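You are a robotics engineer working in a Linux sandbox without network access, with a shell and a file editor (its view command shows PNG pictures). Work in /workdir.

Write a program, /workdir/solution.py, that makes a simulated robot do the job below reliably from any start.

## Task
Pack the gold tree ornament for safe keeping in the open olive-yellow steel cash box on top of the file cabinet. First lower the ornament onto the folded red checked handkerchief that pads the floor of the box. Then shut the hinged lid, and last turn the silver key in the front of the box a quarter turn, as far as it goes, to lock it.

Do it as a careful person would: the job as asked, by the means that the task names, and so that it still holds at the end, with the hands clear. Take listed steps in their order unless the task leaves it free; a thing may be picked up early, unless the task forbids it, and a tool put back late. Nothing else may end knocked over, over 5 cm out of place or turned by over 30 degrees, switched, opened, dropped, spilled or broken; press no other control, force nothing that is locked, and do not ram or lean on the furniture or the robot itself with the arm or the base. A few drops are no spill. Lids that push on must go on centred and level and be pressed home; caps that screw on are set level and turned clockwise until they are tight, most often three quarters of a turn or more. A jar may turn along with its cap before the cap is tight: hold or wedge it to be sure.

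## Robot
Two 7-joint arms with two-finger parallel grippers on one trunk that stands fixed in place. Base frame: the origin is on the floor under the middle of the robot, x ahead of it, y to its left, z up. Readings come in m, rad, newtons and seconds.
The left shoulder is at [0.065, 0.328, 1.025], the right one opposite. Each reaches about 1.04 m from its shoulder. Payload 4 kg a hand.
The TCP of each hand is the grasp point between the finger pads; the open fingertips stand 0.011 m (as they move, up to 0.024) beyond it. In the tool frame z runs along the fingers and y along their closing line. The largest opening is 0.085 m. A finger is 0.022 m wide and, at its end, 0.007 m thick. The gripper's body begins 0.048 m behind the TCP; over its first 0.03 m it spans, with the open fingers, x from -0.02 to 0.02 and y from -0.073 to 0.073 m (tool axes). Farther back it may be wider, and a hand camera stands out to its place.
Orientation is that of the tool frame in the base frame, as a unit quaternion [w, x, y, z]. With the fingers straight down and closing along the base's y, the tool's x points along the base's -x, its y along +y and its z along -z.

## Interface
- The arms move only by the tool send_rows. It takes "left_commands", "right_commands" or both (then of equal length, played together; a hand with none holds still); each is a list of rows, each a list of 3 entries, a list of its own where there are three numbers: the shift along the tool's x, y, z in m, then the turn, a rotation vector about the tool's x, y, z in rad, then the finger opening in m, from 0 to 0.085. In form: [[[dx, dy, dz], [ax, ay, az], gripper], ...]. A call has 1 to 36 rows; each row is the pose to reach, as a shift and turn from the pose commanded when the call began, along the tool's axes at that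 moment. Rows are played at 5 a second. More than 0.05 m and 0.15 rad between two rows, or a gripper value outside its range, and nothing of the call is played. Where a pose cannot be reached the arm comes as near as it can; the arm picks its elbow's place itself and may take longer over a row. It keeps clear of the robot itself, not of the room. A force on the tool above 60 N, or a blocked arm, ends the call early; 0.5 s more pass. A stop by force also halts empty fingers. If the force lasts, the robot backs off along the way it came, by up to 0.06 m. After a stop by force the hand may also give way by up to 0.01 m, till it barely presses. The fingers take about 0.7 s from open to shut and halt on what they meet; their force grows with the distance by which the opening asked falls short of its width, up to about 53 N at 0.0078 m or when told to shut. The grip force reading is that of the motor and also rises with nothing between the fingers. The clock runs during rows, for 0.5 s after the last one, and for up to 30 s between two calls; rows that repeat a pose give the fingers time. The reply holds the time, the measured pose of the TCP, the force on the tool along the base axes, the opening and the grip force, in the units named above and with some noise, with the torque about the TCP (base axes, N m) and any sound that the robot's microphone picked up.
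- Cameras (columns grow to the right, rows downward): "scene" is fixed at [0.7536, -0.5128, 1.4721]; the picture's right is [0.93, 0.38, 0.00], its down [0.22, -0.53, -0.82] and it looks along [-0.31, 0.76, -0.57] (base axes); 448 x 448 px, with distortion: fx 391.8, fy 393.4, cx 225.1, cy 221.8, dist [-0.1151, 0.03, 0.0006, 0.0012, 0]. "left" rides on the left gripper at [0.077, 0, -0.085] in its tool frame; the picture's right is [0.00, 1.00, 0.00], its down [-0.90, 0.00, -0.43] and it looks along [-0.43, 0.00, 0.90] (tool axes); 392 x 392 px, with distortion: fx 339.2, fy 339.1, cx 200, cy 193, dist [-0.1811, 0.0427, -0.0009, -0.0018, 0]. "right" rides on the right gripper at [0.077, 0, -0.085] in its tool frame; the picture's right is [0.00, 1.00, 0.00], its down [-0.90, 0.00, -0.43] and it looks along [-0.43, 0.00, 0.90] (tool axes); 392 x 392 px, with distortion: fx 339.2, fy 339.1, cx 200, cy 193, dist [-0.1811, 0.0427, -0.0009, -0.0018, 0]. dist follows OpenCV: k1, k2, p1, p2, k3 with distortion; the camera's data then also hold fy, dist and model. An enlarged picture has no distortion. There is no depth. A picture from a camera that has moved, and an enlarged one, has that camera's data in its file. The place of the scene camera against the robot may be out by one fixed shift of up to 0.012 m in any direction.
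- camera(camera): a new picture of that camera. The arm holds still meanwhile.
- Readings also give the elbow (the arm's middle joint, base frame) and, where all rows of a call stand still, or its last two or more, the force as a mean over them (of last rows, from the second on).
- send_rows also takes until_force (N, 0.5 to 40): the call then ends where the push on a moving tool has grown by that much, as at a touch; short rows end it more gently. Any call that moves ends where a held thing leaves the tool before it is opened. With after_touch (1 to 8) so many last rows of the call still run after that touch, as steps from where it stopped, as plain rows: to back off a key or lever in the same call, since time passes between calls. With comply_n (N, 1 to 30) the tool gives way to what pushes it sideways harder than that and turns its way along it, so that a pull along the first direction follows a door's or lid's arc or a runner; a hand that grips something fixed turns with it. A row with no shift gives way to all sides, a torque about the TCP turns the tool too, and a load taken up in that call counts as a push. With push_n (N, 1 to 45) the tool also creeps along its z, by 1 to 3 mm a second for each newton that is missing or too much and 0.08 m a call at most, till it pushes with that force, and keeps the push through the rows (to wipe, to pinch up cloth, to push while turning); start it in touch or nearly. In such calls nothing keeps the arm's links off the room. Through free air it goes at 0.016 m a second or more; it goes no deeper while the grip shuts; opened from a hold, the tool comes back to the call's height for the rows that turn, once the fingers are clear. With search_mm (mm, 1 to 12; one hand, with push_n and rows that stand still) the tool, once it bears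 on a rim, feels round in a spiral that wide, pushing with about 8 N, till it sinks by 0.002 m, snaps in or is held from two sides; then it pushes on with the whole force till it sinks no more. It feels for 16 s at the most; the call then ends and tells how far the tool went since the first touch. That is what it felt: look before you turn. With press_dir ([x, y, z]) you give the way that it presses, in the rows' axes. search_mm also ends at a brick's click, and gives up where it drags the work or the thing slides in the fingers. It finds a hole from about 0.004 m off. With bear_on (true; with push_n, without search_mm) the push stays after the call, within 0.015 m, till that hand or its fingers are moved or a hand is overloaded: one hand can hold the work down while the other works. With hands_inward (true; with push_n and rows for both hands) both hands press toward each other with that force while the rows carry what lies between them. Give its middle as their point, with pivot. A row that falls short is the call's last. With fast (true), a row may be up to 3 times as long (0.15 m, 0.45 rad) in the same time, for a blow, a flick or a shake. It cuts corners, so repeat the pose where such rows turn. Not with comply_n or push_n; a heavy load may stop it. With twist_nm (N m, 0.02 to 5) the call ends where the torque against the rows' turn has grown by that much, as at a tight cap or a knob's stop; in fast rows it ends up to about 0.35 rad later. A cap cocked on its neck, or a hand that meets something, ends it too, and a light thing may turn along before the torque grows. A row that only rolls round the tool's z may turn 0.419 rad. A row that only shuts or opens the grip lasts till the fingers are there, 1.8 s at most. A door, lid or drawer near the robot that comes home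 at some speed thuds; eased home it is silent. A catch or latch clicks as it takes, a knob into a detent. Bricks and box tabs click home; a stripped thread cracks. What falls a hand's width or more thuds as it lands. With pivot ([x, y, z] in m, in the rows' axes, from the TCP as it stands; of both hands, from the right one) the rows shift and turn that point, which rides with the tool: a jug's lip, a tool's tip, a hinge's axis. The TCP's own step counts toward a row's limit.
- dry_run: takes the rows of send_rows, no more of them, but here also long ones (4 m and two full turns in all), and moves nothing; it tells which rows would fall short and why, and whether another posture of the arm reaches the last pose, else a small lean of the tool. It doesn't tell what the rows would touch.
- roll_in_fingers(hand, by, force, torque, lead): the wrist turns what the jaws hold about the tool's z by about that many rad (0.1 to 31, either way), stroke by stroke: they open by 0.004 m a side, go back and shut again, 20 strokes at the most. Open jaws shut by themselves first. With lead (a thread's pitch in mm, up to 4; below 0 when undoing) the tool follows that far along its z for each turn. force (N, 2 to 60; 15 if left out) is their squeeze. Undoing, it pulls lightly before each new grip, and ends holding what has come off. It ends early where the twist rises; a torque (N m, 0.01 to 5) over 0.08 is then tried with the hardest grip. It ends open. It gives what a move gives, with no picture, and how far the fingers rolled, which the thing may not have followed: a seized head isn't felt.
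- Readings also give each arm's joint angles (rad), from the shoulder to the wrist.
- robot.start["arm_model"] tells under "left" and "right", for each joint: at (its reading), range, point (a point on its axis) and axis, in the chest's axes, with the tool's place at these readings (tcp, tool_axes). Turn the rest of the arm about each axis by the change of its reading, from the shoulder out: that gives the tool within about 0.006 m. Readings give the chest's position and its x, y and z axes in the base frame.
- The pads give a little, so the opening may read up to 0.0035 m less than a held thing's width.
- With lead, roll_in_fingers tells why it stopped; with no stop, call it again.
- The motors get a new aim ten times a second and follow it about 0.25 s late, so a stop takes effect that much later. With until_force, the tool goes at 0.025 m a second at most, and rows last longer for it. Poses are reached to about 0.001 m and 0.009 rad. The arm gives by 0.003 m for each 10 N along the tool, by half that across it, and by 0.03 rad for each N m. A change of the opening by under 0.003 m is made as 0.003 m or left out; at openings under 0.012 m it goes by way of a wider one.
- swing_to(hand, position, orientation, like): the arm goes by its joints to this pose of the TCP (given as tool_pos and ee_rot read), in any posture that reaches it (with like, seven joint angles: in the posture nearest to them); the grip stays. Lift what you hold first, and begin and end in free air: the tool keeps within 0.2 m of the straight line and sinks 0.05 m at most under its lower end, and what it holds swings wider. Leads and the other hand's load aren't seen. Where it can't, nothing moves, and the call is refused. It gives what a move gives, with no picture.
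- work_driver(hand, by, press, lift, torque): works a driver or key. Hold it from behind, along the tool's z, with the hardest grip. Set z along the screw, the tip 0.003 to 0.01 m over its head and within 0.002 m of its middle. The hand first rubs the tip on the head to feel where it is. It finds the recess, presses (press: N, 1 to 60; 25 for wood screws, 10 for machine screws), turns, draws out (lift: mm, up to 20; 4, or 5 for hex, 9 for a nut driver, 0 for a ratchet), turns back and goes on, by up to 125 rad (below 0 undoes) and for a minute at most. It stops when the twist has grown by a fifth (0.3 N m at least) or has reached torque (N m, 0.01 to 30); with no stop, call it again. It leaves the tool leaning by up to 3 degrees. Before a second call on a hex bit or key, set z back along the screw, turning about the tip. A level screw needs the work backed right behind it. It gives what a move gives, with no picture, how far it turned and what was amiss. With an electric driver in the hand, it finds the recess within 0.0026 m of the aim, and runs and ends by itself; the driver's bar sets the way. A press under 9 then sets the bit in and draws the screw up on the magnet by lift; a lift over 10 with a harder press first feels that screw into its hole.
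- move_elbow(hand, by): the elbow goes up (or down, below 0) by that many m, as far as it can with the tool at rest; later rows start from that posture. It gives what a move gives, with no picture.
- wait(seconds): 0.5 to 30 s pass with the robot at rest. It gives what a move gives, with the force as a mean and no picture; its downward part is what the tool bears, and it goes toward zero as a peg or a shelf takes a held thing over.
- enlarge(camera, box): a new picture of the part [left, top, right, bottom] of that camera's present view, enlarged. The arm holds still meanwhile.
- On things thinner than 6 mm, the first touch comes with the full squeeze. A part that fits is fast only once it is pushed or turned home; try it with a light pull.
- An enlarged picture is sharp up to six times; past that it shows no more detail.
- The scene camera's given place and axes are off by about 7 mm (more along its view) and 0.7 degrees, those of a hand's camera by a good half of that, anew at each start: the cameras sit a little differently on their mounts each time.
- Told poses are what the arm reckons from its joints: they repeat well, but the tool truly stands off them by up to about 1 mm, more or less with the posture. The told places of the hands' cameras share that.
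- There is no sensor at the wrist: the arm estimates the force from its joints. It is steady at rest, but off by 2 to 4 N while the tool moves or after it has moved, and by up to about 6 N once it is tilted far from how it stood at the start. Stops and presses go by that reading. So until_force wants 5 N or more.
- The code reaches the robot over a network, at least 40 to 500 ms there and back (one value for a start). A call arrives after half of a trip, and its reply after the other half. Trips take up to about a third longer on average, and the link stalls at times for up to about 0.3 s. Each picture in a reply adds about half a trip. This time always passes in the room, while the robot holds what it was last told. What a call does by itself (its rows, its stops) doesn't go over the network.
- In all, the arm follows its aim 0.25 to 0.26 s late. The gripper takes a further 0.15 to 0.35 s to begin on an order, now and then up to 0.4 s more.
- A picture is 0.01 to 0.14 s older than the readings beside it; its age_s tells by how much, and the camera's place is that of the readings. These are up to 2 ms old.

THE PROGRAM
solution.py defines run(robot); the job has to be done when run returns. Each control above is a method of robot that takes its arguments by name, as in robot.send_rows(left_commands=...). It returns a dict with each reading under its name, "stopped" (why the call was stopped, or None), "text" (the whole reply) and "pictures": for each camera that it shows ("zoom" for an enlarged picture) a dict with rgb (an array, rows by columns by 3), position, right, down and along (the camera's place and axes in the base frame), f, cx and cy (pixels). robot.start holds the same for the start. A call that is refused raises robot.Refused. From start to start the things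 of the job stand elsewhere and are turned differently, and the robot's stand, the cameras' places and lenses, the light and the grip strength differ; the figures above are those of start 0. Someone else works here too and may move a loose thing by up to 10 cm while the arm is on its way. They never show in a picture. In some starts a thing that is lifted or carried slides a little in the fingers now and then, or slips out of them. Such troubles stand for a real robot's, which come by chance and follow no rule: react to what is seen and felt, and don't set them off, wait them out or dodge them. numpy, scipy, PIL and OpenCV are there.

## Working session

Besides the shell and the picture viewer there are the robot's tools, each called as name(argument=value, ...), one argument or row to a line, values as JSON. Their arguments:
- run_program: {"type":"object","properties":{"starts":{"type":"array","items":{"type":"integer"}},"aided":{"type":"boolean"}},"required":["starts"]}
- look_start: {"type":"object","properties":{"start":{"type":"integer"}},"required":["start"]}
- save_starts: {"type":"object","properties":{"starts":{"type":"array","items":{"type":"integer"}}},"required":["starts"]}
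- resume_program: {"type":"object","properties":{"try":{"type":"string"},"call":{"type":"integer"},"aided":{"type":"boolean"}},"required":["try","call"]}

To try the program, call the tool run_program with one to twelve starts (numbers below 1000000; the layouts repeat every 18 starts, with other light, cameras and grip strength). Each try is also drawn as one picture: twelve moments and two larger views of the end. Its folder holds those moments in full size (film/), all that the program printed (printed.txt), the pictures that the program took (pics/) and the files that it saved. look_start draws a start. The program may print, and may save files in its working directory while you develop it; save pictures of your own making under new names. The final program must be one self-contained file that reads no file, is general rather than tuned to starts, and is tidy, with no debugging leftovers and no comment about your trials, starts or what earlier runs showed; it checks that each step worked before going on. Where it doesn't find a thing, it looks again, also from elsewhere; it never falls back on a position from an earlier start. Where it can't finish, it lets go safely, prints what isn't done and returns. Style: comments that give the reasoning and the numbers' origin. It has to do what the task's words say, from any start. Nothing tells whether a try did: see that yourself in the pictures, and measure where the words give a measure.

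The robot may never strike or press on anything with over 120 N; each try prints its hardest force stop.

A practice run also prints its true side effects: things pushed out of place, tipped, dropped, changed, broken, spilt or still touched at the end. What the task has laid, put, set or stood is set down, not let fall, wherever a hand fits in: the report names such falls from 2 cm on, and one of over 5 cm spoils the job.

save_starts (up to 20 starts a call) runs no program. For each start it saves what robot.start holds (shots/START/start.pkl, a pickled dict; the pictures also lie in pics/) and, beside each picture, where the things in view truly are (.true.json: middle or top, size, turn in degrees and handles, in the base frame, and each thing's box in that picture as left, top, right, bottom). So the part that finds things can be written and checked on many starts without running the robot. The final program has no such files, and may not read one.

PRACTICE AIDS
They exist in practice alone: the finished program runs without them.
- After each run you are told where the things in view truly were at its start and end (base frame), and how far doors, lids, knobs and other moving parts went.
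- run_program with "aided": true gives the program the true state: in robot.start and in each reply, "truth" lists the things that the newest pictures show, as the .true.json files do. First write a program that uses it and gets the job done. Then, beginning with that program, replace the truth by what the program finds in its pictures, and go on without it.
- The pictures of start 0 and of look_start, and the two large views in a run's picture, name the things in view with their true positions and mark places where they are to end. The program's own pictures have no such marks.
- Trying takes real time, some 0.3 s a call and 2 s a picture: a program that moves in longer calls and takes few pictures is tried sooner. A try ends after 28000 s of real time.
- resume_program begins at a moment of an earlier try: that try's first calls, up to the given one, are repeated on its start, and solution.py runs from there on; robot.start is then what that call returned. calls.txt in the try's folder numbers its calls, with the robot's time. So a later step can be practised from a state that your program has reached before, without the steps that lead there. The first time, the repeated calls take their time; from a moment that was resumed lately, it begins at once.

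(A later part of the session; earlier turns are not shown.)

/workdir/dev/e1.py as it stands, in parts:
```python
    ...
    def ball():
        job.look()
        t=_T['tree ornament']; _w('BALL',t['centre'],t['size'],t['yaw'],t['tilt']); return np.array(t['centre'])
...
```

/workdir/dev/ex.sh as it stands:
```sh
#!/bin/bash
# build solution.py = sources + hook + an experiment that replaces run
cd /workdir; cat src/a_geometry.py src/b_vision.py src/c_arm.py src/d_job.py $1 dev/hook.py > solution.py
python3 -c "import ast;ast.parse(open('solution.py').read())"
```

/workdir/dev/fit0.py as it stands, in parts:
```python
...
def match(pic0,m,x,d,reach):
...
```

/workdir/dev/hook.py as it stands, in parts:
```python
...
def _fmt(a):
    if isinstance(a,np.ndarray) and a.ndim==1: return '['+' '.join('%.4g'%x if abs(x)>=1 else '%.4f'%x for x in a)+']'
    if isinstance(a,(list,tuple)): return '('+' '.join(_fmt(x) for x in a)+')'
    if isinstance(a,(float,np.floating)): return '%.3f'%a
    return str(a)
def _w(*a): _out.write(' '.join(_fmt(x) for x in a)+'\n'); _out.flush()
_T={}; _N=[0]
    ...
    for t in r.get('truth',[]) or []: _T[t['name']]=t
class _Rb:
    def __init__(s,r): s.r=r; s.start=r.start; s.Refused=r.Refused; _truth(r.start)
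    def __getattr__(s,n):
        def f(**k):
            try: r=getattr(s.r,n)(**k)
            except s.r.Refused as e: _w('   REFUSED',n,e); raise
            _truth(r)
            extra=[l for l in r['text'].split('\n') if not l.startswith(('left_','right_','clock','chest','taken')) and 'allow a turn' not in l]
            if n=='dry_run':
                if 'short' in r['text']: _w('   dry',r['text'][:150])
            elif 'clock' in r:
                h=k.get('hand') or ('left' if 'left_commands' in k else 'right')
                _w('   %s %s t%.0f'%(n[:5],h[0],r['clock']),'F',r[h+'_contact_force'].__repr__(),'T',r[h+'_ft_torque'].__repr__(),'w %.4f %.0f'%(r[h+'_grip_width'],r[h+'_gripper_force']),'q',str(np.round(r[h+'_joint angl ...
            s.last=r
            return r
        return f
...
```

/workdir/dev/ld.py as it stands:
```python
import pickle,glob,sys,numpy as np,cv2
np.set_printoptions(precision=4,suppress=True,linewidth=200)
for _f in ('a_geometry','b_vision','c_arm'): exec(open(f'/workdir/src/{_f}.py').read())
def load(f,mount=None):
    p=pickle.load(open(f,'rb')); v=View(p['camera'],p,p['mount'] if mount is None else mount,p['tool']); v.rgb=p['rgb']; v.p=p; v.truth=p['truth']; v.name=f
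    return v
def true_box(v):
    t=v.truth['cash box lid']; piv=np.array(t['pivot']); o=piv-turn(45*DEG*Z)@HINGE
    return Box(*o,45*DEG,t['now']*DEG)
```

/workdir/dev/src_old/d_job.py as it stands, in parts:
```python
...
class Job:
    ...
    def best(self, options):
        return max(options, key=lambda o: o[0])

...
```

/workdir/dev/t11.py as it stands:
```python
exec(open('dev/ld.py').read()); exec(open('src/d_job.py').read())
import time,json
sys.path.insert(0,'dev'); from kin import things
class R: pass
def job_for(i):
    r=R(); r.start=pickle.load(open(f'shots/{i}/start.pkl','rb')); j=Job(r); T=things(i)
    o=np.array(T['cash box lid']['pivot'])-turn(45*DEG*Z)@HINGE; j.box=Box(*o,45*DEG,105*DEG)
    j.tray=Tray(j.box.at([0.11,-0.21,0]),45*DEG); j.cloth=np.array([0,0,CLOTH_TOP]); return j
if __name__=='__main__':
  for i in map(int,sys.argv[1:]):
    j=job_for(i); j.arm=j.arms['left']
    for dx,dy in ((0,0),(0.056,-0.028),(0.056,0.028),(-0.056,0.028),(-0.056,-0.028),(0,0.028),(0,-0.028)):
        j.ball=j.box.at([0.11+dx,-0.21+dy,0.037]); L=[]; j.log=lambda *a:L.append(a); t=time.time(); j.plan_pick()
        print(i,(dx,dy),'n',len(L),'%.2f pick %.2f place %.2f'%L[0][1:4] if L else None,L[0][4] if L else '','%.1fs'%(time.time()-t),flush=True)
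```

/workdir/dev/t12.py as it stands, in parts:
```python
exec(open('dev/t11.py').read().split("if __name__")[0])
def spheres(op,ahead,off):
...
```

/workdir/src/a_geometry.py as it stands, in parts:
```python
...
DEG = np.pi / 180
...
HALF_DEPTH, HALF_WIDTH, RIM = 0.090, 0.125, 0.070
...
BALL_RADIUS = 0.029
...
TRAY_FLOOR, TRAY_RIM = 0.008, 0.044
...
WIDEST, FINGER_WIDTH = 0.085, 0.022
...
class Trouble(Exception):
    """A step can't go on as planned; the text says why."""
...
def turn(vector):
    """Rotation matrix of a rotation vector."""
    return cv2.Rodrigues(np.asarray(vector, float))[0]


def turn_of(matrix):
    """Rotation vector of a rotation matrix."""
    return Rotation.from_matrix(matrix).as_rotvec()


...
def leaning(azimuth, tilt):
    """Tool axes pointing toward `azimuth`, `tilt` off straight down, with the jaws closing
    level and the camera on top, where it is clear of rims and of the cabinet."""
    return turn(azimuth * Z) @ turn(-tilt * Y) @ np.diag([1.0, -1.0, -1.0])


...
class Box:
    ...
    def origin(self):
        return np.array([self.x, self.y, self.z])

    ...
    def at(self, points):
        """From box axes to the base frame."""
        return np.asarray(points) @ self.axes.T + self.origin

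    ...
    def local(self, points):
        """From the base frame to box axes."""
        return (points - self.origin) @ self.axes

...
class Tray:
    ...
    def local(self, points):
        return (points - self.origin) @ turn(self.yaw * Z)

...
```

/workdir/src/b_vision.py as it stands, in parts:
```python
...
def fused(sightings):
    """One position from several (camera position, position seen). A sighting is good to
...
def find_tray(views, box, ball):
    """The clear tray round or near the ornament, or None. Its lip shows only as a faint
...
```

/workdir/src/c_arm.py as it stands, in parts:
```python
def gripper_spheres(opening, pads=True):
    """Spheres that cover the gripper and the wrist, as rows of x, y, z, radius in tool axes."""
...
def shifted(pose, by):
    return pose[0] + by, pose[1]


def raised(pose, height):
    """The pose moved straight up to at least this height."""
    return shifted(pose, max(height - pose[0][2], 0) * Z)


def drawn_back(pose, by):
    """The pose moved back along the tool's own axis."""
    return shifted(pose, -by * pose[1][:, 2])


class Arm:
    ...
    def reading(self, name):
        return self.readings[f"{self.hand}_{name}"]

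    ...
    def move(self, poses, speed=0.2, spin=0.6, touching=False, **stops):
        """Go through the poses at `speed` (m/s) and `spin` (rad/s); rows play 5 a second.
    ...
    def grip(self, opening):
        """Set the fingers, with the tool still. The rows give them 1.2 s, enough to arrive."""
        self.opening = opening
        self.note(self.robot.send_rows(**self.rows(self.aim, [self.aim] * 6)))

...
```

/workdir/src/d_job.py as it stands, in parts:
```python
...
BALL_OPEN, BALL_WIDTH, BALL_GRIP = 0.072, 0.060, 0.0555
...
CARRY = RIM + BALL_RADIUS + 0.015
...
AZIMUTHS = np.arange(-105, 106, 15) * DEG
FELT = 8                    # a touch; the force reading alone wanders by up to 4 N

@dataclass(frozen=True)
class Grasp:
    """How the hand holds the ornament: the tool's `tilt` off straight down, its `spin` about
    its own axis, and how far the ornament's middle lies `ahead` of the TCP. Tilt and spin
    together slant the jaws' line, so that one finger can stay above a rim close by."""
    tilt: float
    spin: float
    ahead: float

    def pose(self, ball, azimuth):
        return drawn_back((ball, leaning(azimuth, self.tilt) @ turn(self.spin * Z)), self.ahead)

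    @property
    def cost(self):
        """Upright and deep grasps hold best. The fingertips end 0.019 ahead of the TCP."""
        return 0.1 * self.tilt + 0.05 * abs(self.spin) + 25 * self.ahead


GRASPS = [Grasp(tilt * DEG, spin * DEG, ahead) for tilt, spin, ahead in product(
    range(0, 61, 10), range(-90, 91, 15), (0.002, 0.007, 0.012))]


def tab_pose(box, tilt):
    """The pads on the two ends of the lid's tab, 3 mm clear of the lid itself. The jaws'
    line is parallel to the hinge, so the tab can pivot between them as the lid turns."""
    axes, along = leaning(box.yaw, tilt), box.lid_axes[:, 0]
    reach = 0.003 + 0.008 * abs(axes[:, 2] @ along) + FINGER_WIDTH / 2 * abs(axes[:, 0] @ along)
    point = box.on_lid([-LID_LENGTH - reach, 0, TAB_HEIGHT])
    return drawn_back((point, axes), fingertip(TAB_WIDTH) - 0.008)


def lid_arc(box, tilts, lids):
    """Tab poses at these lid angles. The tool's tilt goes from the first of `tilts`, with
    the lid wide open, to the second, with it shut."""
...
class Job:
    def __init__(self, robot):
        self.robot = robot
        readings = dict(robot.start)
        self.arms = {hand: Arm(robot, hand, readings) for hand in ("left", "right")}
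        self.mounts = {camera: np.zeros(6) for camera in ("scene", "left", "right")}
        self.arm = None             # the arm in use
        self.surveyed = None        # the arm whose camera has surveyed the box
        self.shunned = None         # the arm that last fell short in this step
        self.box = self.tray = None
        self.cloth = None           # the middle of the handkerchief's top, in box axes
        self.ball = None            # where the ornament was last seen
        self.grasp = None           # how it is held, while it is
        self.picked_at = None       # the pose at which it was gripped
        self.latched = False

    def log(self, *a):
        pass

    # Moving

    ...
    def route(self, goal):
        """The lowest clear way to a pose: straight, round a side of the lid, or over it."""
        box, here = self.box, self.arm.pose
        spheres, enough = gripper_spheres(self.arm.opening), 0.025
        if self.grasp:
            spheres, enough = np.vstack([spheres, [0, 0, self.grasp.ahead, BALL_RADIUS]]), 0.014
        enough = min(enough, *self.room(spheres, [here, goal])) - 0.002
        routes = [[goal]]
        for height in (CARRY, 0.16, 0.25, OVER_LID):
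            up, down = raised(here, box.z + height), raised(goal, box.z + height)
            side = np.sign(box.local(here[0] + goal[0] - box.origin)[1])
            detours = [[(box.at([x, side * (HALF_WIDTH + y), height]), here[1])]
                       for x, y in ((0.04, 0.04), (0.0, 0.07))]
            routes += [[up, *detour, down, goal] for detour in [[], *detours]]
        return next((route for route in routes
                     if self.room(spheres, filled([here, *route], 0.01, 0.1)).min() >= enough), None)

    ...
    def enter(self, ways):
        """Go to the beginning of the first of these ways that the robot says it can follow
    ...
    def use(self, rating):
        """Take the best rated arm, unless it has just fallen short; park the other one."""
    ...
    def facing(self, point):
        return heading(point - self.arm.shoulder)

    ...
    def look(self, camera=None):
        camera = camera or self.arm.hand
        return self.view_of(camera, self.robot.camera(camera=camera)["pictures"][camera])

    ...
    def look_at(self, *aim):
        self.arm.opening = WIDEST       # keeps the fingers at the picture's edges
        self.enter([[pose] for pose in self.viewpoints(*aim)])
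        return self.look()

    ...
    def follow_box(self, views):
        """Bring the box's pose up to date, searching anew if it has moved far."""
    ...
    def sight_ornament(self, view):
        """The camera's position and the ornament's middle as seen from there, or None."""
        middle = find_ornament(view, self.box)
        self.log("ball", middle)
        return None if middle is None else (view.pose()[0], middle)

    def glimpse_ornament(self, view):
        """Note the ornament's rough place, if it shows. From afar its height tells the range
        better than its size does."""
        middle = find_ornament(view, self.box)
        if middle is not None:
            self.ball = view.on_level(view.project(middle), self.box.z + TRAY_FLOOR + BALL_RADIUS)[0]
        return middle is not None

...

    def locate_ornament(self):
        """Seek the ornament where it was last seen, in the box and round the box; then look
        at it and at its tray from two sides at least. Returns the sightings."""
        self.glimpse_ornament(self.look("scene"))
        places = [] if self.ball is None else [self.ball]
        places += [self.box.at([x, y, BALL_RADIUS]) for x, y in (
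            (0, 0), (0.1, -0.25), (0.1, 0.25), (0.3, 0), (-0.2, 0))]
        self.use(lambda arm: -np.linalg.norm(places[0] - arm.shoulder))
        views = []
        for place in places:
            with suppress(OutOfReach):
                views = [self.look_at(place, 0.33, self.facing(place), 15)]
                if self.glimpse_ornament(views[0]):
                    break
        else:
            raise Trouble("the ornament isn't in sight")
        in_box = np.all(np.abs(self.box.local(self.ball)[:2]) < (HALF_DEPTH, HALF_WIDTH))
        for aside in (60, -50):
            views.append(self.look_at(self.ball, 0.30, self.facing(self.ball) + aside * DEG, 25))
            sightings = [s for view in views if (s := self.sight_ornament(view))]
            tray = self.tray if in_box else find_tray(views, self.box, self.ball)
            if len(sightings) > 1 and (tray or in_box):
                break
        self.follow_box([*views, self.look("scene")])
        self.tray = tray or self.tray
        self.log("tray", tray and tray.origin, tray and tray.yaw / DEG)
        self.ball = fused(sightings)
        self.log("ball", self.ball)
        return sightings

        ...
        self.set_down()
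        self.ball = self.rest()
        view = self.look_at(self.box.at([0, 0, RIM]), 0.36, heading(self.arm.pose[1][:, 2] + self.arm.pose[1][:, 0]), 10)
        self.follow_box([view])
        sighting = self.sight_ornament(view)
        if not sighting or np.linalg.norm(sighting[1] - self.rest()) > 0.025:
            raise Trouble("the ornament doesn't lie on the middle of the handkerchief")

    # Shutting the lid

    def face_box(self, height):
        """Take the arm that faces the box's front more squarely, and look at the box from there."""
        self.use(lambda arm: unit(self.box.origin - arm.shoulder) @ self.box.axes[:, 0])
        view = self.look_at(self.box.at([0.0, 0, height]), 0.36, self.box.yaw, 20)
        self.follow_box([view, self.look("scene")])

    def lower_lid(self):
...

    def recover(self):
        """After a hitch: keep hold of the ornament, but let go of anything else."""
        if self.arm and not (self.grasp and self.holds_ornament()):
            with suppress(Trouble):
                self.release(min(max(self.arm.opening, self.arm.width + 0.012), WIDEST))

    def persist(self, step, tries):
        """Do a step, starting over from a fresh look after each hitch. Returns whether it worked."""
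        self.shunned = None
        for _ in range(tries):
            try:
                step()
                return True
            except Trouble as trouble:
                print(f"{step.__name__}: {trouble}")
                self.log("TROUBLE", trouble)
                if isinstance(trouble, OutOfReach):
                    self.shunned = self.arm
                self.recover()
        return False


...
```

```bash
cd /workdir; python3 - <<'EOF'
p='src/d_job.py'; s=open(p).read()
a=s.index("@dataclass(frozen=True)\nclass Grasp"); b=s.index("def tab_pose")
s=s[:a]+'''@dataclass(frozen=True)
class Grasp:
    """How the hand holds the ornament: the tool's `tilt` off straight down, its `spin` about
    its own axis, and the ornament's middle in tool axes. Tilt and spin together slant the
    jaws' line, so that one finger can stay above a rim close by."""
    tilt: float
    spin: float
    held: np.ndarray

    def pose(self, ball, azimuth):
        axes = leaning(azimuth, self.tilt) @ turn(self.spin * Z)
        return ball - axes @ self.held, axes

    @property
    def cost(self):
        """Upright grasps with the ornament deep and central on the pads hold best."""
        return 0.1 * self.tilt + 0.05 * abs(self.spin) + 25 * np.linalg.norm(self.held)


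def grasps_at(places):
    return [Grasp(tilt * DEG, spin * DEG, np.array([x, 0, z]) / 1000)
            for tilt, spin, (x, z) in product(range(0, 61, 10), range(-90, 91, 15), places)]


# The pads span 11 mm each way in x and end at z = 19 mm. A full grasp has the ornament's
# widest part well on them. A nip has it at or up to 8 mm past their edge: that is within the
# rubber's friction, and enough to move it out of a corner where no finger fits beside it.
FULL_GRASPS = grasps_at([(0, 2), (0, 7), (0, 12), (-5, 12), (5, 12)])
NIPS = grasps_at([(0, 18), (0, 23), (0, 27)]
                 + [(side * x, z) for side in (-1, 1) for x, z in ((10, 18), (13, 22), (16, 25))])


'''+s[b:]
s=s.replace("[0, 0, self.grasp.ahead, BALL_RADIUS]","[*self.grasp.held, BALL_RADIUS]")
s=s.replace("        self.grasp = None           # how it is held","        self.sightings = []         # of the ornament, since it last moved\n        self.grasp = None           # how it is held")
a=s.index("    def locate_ornament(self):"); b=s.index("    # Shutting the lid")
s=s[:a]+'''    def in_box(self, point):
        return np.all(np.abs(self.box.local(point)[:2]) < (HALF_DEPTH, HALF_WIDTH))

    def locate_ornament(self):
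        """Seek the ornament where it was last seen, in the box and round the box; then look
        at it and at its tray from two sides at least."""
        self.glimpse_ornament(self.look("scene"))
        places = [] if self.ball is None else [self.ball]
        places += [self.box.at([x, y, BALL_RADIUS]) for x, y in (
            (0, 0), (0.1, -0.25), (0.1, 0.25), (0.3, 0), (-0.2, 0))]
        self.use(lambda arm: -np.linalg.norm(places[0] - arm.shoulder))
        for place in places:
            with suppress(OutOfReach):
                views = [self.look_at(place, 0.33, self.facing(place), 15)]
                if self.glimpse_ornament(views[0]):
                    break
        else:
            raise Trouble("the ornament isn't in sight")
        for aside in (60, -50):
            views.append(self.look_at(self.ball, 0.30, self.facing(self.ball) + aside * DEG, 25))
            self.sightings = [s for view in views if (s := self.sight_ornament(view))]
            tray = None if self.in_box(self.ball) else find_tray(views, self.box, self.ball)
            if len(self.sightings) > 1 and (tray or self.in_box(self.ball)):
                break
        self.follow_box([*views, self.look("scene")])
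        self.tray = tray or self.tray
        self.ball = self.sightings[-1][1]
        if any(np.linalg.norm(seen - self.ball) > 0.02 for _, seen in self.sightings):
            raise Trouble("the ornament has moved")
        self.ball = fused(self.sightings)
        self.log("tray", tray)
        self.log("ball", self.ball)

    def rest(self):
        """Where the ornament's middle is to come."""
        if self.cloth is None:
            self.surveyed = None
            raise Trouble("the handkerchief isn't in sight")
        return self.box.at(self.cloth + BALL_RADIUS * Z)

    def ease(self, ball, grasps):
        """How well each grasp works from each azimuth on an ornament at `ball`. It is 1 with
        10 mm of room and with 0.35 rad left to every joint, and less with less of either."""
        azimuths = self.facing(ball) + AZIMUTHS
        swept = np.vstack([gripper_spheres(BALL_WIDTH)] + [
            gripper_spheres(BALL_OPEN) - [0, 0, back, 0] for back in (0, 0.02, 0.05)])
        room = [self.room(swept, [grasp.pose(ball, a) for a in azimuths]) for grasp in grasps]
        by_tilt = {grasp.tilt: replace(grasps[0], tilt=grasp.tilt, spin=0) for grasp in grasps}
        margin = {tilt: [self.arm.margin([grasp.pose(ball, a)]) for a in azimuths]
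                  for tilt, grasp in by_tilt.items()}
        margin = [margin[grasp.tilt] for grasp in grasps]
        return np.minimum(np.divide(room, 0.010), np.divide(margin, 0.35)).clip(max=1), azimuths

    def plan(self, grasps, goal):
        """The best grasps, one for each azimuth, that work both where the ornament lies and
        at the goal. The hand only turns about the vertical in between, so the ornament stays
        upright. Returns rows of ease, grasp, and the azimuths at the two places."""
        (pick, there), (place, here) = self.ease(self.ball, grasps), self.ease(goal, grasps)
        pick, place = pick[:, :, None], place[:, None, :]
        ease = np.minimum(pick, place)
        score = (ease + 0.1 * (pick + place) - 0.05 * np.abs(there[:, None] - here)
                 - 0.03 * np.abs(AZIMUTHS)[:, None] - np.array([[[g.cost]] for g in grasps]))
        score[ease < 0.15] = -np.inf
        plans = []
        for a in np.argsort(-score.max(axis=(0, 2)))[:5]:
            g, b = np.unravel_index(score[:, a].argmax(), score[:, a].shape)
            if np.isfinite(score[g, a, b]):
                plans.append((ease[g, a, b], grasps[g], there[a], here[b]))
        self.log("plans", len(plans), *[(p[0], np.round([p[1].tilt / DEG, p[1].spin / DEG, *p[1].held[::2] * 1e3, p[2] / DEG, p[3] / DEG]).astype(int).tolist()) for p in plans[:2]])
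        return plans

    def pick_up(self, plans, goal, level):
        """Grip the ornament by one of the plans and lift its middle to `level`."""
        arm, ways = self.arm, []
        for _, grasp, there, here in plans:
            low, down = grasp.pose(self.ball, there), grasp.pose(goal, here)
            ways.append([drawn_back(low, 0.12), low, shifted(low, (level - self.ball[2]) * Z),
                         shifted(down, (level - goal[2]) * Z), down])
        arm.opening = BALL_OPEN
        _, grasp, azimuth, _ = plans[self.enter(ways)]
        # Close in along the fingers, and make sure each time that the ornament is still there.
        for back in (0.05, 0.0, None):
            sighting = self.sight_ornament(self.look())
            if not sighting or np.linalg.norm(sighting[1] - self.ball) > 0.012:
                raise Trouble("the ornament has moved")
            self.sightings.append(sighting)
            self.ball = fused(self.sightings)
            if back is not None and arm.move([drawn_back(grasp.pose(self.ball, azimuth), back)],
                                             speed=0.05, until_force=FELT):
                raise Trouble("the hand met something on its way to the ornament")
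        self.log("ball", self.ball)
        arm.grip(BALL_GRIP)
        self.grasp, self.picked_at = grasp, arm.pose
        self.check_hold()
        arm.move([shifted(arm.aim, max(level - self.ball[2], 0.01) * Z)], speed=0.06, touching=True)
        self.check_hold()

    def holds_ornament(self):
        """With nothing between them the jaws would have gone on to BALL_GRIP, and read 0 N."""
        return abs(self.arm.width - BALL_WIDTH) < 0.006 and self.arm.reading("gripper_force") > 6

    def check_hold(self):
        if not self.holds_ornament():
            raise Trouble("the ornament isn't in the fingers")

    def carry(self, goal, level):
        """Bring the ornament over the goal, at `level`."""
        grasp, axes = self.grasp, self.arm.pose[1]
        (ease,), azimuths = self.ease(goal, [grasp])
        downs = [grasp.pose(goal, a) for a in azimuths]
        turns = np.array([np.linalg.norm(turn_of(down[1] @ axes.T)) for down in downs])
        self.enter([[shifted(downs[k], (level - goal[2]) * Z), downs[k]]
                    for k in np.argsort(0.05 * turns - ease)[:5] if ease[k] > 0.1])
        self.check_hold()

    def set_down(self, goal, view):
        """Lower the ornament, the last part slowly, until it is felt to stand; then let go.
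        The view from the hand tells how far it has slid along the pads."""
        arm, (position, axes), sighting = self.arm, self.arm.pose, self.sight_ornament(view)
        held = (sighting[1] - position) @ axes * [1, 0, 1] if sighting else self.grasp.held
        self.log("held", held, self.grasp.held)
        down = goal - axes @ held, axes
        arm.move([raised(down, position[2])], speed=0.05)
        if not arm.move([shifted(down, 0.01 * Z)], speed=0.05, until_force=FELT):
            arm.move([shifted(down, -0.012 * Z)], speed=0.012, until_force=6)
        self.log("lowered", arm.pose[0] - down[0])
        if arm.pose[0][2] - down[0][2] > 0.012:
            arm.move([raised(down, position[2])], speed=0.05)
            raise Trouble("the hand met something while lowering the ornament")
        self.release(BALL_OPEN)
        self.ball = goal

    def release(self, opening):
        """Open the fingers and draw them back the way they point."""
        self.arm.grip(opening)
        self.grasp = None
        with suppress(OutOfReach):
            self.arm.move([drawn_back(self.arm.pose, 0.06)], speed=0.06)

    def free_ornament(self):
        """Find the ornament and plan its way. If it lies too near a wall for a full grasp,
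        first move it to the middle of the tray or the box, barely lifted."""
        self.locate_ornament()
        plans, middle = self.plan(FULL_GRASPS, self.rest()), self.rest()
        if self.tray and not self.in_box(self.ball):
            middle = self.tray.origin + (TRAY_FLOOR + BALL_RADIUS) * Z
        if (not plans or plans[0][0] < 0.7) and np.linalg.norm(middle - self.ball) > 0.02:
            level = middle[2] + 0.012
            self.pick_up(self.plan(NIPS, middle) or plans, middle, level)
            self.carry(middle, level)
            self.set_down(middle, self.look())
            self.locate_ornament()
            plans = self.plan(FULL_GRASPS, self.rest())
        return plans

    def pack(self):
        """An ornament that has slipped is picked up again, wherever it lies, and lowered."""
        plans = self.free_ornament()
        level, goal = self.box.z + CARRY, None
        self.pick_up(plans, self.rest(), level)
        for _ in range(4):      # until a look finds the box still where the ornament was brought
            view = self.look()
            self.follow_box([view, self.look("scene")])
            if goal is not None and np.linalg.norm(self.rest() - goal) < 0.01:
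                break
            goal = self.rest()
            self.carry(goal, level)
        else:
            raise Trouble("the box keeps moving")
        self.set_down(self.rest(), view)
        view = self.look_at(self.box.at([0, 0, RIM]), 0.36, self.facing(self.ball), 10)
        self.follow_box([view])
        sighting = self.sight_ornament(view)
        if not sighting or np.linalg.norm(sighting[1] - self.rest()) > 0.025:
            raise Trouble("the ornament doesn't lie on the middle of the handkerchief")

'''+s[b:]
a=s.index("    def recover(self):"); b=s.index("    def persist")
s=s[:a]+'''    def recover(self):
        """After a hitch: put the ornament back if it is held, let go, and back off."""
        arm = self.arm
        if self.grasp and self.holds_ornament():
            with suppress(Trouble):
                self.enter([[shifted(self.picked_at, 0.012 * Z)]])
            with suppress(Trouble):
                arm.move([shifted(arm.pose, (self.box.z - arm.pose[0][2]) * Z)],
                         speed=0.02, until_force=6)
        if arm:
            with suppress(Trouble):
                self.release(min(max(arm.opening, arm.width + 0.012), WIDEST))

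'''+s[b:]
open(p,'w').write(s)
p='dev/t11.py'; s=open(p).read()
s=s[:s.index("if __name__")]+'''if __name__=='__main__':
  for i in map(int,sys.argv[1:]):
    j=job_for(i); j.arm=j.arms['left']
    for dx,dy in ((0,0),(0.056,-0.028),(0.056,0.028),(-0.056,0.028),(-0.056,-0.028),(0.05,0),(-0.05,0)):
        j.ball=j.box.at([0.11+dx,-0.21+dy,0.037]); L=[]; j.log=lambda *a:L.append(a[1:3]); t=time.time(); p=j.plan(FULL_GRASPS,j.rest())
        if not p or p[0][0]<0.7: j.plan(NIPS,j.box.at([0.11,-0.21,0.037]))
        print(i,(dx,dy),*[(l[0],round(float(l[1][0]),2),l[1][1]) if l[0] else None for l in L],'%.1fs'%(time.time()-t),flush=True)
'''
open(p,'w').write(s)
EOF
python3 dev/t11.py 5 0 11 7
```

```text
5 (0, 0) (5, 1.0, [0, 0, 0, 2, -26, -31]) 2.3s
5 (0.056, -0.028) (4, 0.45, [30, 90, -5, 12, 22, -1]) (5, 0.97, [30, 90, 0, 18, 37, 34]) 6.3s
5 (0.056, 0.028) (3, 0.43, [30, 75, -5, 12, 84, 74]) (5, 0.98, [30, 60, -10, 18, 54, 49]) 6.1s
5 (-0.056, 0.028) (1, 0.21, [40, -45, -5, 12, -135, -61]) (5, 1.0, [30, -45, -13, 22, -135, -116]) 6.1s
5 (-0.056, -0.028) (5, 0.33, [30, 90, 0, 12, -46, -76]) (5, 1.0, [30, -75, -10, 18, -106, -116]) 6.2s
5 (0.05, 0) (5, 1.0, [0, 0, 0, 2, 23, 14]) 2.4s
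5 (-0.05, 0) (5, 1.0, [0, 0, 0, 2, 30, 14]) 2.3s
0 (0, 0) (5, 0.9, [30, 0, 0, 2, 44, 45]) 2.4s
0 (0.056, -0.028) (2, 0.44, [30, 90, -5, 12, 16, -15]) (4, 1.0, [30, 75, -10, 18, 16, 14]) 6.9s
0 (0.056, 0.028) (1, 0.28, [30, 60, -5, 12, 49, 75]) (2, 1.0, [40, 45, -13, 22, 49, 44]) 6.9s
0 (-0.056, 0.028) None (5, 0.99, [20, 45, -16, 25, 56, 29]) 6.6s
0 (-0.056, -0.028) (4, 0.3, [30, 75, -5, 12, -51, -45]) (5, 1.0, [30, 90, 0, 23, -36, 29]) 6.6s
0 (0.05, 0) (3, 0.85, [40, 30, -5, 12, 32, 60]) 2.4s
0 (-0.05, 0) (5, 0.95, [20, 0, 0, 2, 26, 30]) 2.4s
11 (0, 0) (3, 0.83, [30, 30, -5, 12, 1, -13]) 2.5s
11 (0.056, -0.028) None (1, 0.45, [40, 45, -16, 25, 3, 1]) 6.9s
11 (0.056, 0.028) None None 6.8s
11 (-0.056, 0.028) None (4, 0.8, [50, 15, -16, 25, 44, 31]) 6.6s
11 (-0.056, -0.028) (4, 0.3, [30, 90, 0, 12, -48, -43]) (5, 0.8, [30, 90, -10, 18, -48, 16]) 6.6s
11 (0.05, 0) None (2, 0.81, [40, 45, -16, 25, 19, 16]) 6.6s
11 (-0.05, 0) (4, 1.0, [30, -15, -5, 12, 13, 17]) 2.4s
7 (0, 0) (3, 1.0, [40, 0, 0, 12, 35, -7]) 2.4s
7 (0.056, -0.028) (2, 0.18, [40, 45, 0, 12, 22, -37]) (3, 0.88, [40, 60, 0, 27, 22, 5]) 6.8s
7 (0.056, 0.028) None (1, 0.85, [40, 60, -16, 25, 39, 35]) 6.9s
7 (-0.056, 0.028) None (5, 1.0, [30, 30, -16, 25, 48, 20]) 6.9s
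7 (-0.056, -0.028) (4, 0.33, [30, 75, 0, 12, -44, -37]) (5, 0.92, [30, 90, 0, 18, -44, 20]) 7.0s
7 (0.05, 0) (2, 0.63, [50, 30, -5, 12, 38, -67]) (3, 1.0, [50, 30, -10, 18, 38, 35]) 7.2s
7 (-0.05, 0) (5, 1.0, [30, 0, 0, 7, 32, 38]) 2.5s
```

```bash
cd /workdir; python3 - <<'EOF'
p='dev/hook.py'; s=open(p).read()
s=s.replace("""    if isinstance(a,(float,np.floating))""","""    if isinstance(a,Tray): return 'tray %s %.0f'%(_fmt(a.origin[:2]),a.yaw/DEG)
    if isinstance(a,(float,np.floating))""")
s=s.replace("""'ez %.2f'%r[h+'_elbow'][2],*extra)""","""'ez %.2f'%r[h+'_elbow'][2],*[e[:110] for e in extra])
                st=_state()
                if st!=_S[0]: _S[0]=st; _w('      TRUE',st)""")
s=s.replace("""class _Rb:""","""_S=[None]
def _state():
    o=[]
    if 'tree ornament' in _T: t=_T['tree ornament']; o+=['ball',t['centre'],'tilt',t['tilt']]
    if 'cash box lid' in _T: t=_T['cash box lid']; o+=['hinge',t['pivot'],t['axis'][:2],'lid',t['now']]
    if 'cash box key' in _T: o+=['key',_T['cash box key']['now']]
    return ' '.join(str(x).replace(' ','') for x in o)
class _Rb:""")
open(p,'w').write(s)
EOF
cat > dev/build.sh <<'EOF'
#!/bin/bash
cd /workdir; cat src/a_geometry.py src/b_vision.py src/c_arm.py src/d_job.py > solution.py
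if [ "$1" = final ]; then python3 - <<'PY'
import re
s=open('solution.py').read()
s=s.replace("    def log(self, *a):\n        pass\n\n","")
s=''.join(l for l in s.splitlines(True) if not re.match(r'\s*(self|job)\.log\(',l))
open('solution.py','w').write(s)
PY
else cat dev/hook.py >> solution.py; fi
python3 -c "import ast;ast.parse(open('solution.py').read())"
EOF
dev/build.sh
```

```text
(no output)
```

run_program(
  starts=[5,0,11],
  aided=true,
)

```text
start 5: the program ran to its end; ended at 71 s after 56 calls; force stops 0; side effects: none; picture: runs/009_start5/film.png
truly, at the start (base frame, m): tree ornament middle [0.67, 0.034, 0.77], turned -135.0 degrees; folded handkerchief middle [0.444, 0.105, 0.741], turned -135.0 degrees; cash box lid middle [0.54, 0.2, 0.886], turned to 105.0 degrees (shut 0.0, open 105.0); cash box key middle [0.372, 0.033, 0.778], turned to 90.0 degrees (shut 0.0, open 90.0); cash box middle [0.444, 0.105, 0.768], turned -45.0 degrees
truly, at the end (base frame, m): tree ornament middle [0.67, 0.034, 0.77], turned -135.0 degrees; folded handkerchief middle [0.444, 0.105, 0.741], turned -135.0 degrees; cash box lid middle [0.54, 0.2, 0.886], turned to 105.0 degrees (shut 0.0, open 105.0); cash box key middle [0.372, 0.033, 0.778], turned to 90.0 degrees (shut 0.0, open 90.0)
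truly, parts that move: cash box lid turns from 0 (shut) to 105 (open) degrees: 105 at the start, 105 to 105 on the way, 105 at the end; cash box key turns from 0 (shut) to 90 (open) degrees: 90 at the start, 90 to 90 on the way, 90 at the end
pack: the left arm can't swing into place
pack: the right arm can't swing into place
pack: the left arm can't swing into place
pack: the right arm can't swing into place
pack: the left arm can't swing into place
pack: the right arm can't swing into place
pack: the left arm can't swing into place
pack: the right arm can't swing into place
not done: pack

start 0: the program ran to its end; ended at 193 s after 99 calls; force stops 0; side effects: none; picture: runs/009_start0/film.png
truly, at the start (base frame, m): tree ornament middle [0.819, 0.112, 0.77], turned -135.0 degrees; folded handkerchief middle [0.593, 0.182, 0.741], turned -135.0 degrees; cash box lid middle [0.688, 0.278, 0.886], turned to 105.0 degrees (shut 0.0, open 105.0); cash box key middle [0.521, 0.111, 0.778], turned to 90.0 degrees (shut 0.0, open 90.0)
truly, at the end (base frame, m): tree ornament middle [0.59, 0.174, 0.775], turned -136.0 degrees; folded handkerchief middle [0.586, 0.178, 0.741], turned -135.0 degrees; cash box lid middle [0.585, 0.177, 0.826], turned to -0.0 degrees (shut 0.0, open 105.0); cash box key middle [0.515, 0.106, 0.778], turned to 0.0 degrees (shut 0.0, open 90.0); cash box middle [0.586, 0.178, 0.768], turned -45.0 degrees; fabric bundle middle [0.331, 0.868, 1.156], turned -47.0 degrees; fabric bundle middle [0.331, 0.87, 1.136], turned -43.0 degrees; writing pad middle [0.793, 0.067, 0.735], turned -45.0 degrees; fabric bundle middle [0.33, 0.869, 1.116], turned -45.0 degrees; clear tray middle [0.819, 0.112, 0.757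], turned -45.0 degrees
truly, parts that move: cash box lid turns from 0 (shut) to 105 (open) degrees: 105 at the start, -0 to 105 on the way, -0 at the end; cash box key turns from 0 (shut) to 90 (open) degrees: 90 at the start, -0 to 90 on the way, 0 at the end

start 11: the program ran to its end; ended at 164 s after 99 calls; force stops 0; side effects: none; picture: runs/009_start11/film.png
truly, at the start (base frame, m): tree ornament middle [0.897, 0.12, 0.77], turned -135.0 degrees; folded handkerchief middle [0.671, 0.19, 0.741], turned -135.0 degrees; cash box lid middle [0.767, 0.286, 0.886], turned to 105.0 degrees (shut 0.0, open 105.0); cash box key middle [0.599, 0.119, 0.778], turned to 90.0 degrees (shut 0.0, open 90.0)
truly, at the end (base frame, m): tree ornament middle [0.666, 0.182, 0.775], turned 166.0 degrees; folded handkerchief middle [0.664, 0.185, 0.741], turned -135.0 degrees; cash box lid middle [0.663, 0.184, 0.826], turned to -0.0 degrees (shut 0.0, open 105.0); cash box key middle [0.592, 0.113, 0.778], turned to -0.0 degrees (shut 0.0, open 90.0); cash box middle [0.664, 0.185, 0.768], turned -45.0 degrees; writing pad middle [0.871, 0.075, 0.735], turned -45.0 degrees; clear tray middle [0.897, 0.12, 0.757], turned -45.0 degrees
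truly, parts that move: cash box lid turns from 0 (shut) to 105 (open) degrees: 105 at the start, 0 to 105 on the way, -0 at the end; cash box key turns from 0 (shut) to 90 (open) degrees: 90 at the start, -0 to 90 on the way, -0 at the end
```

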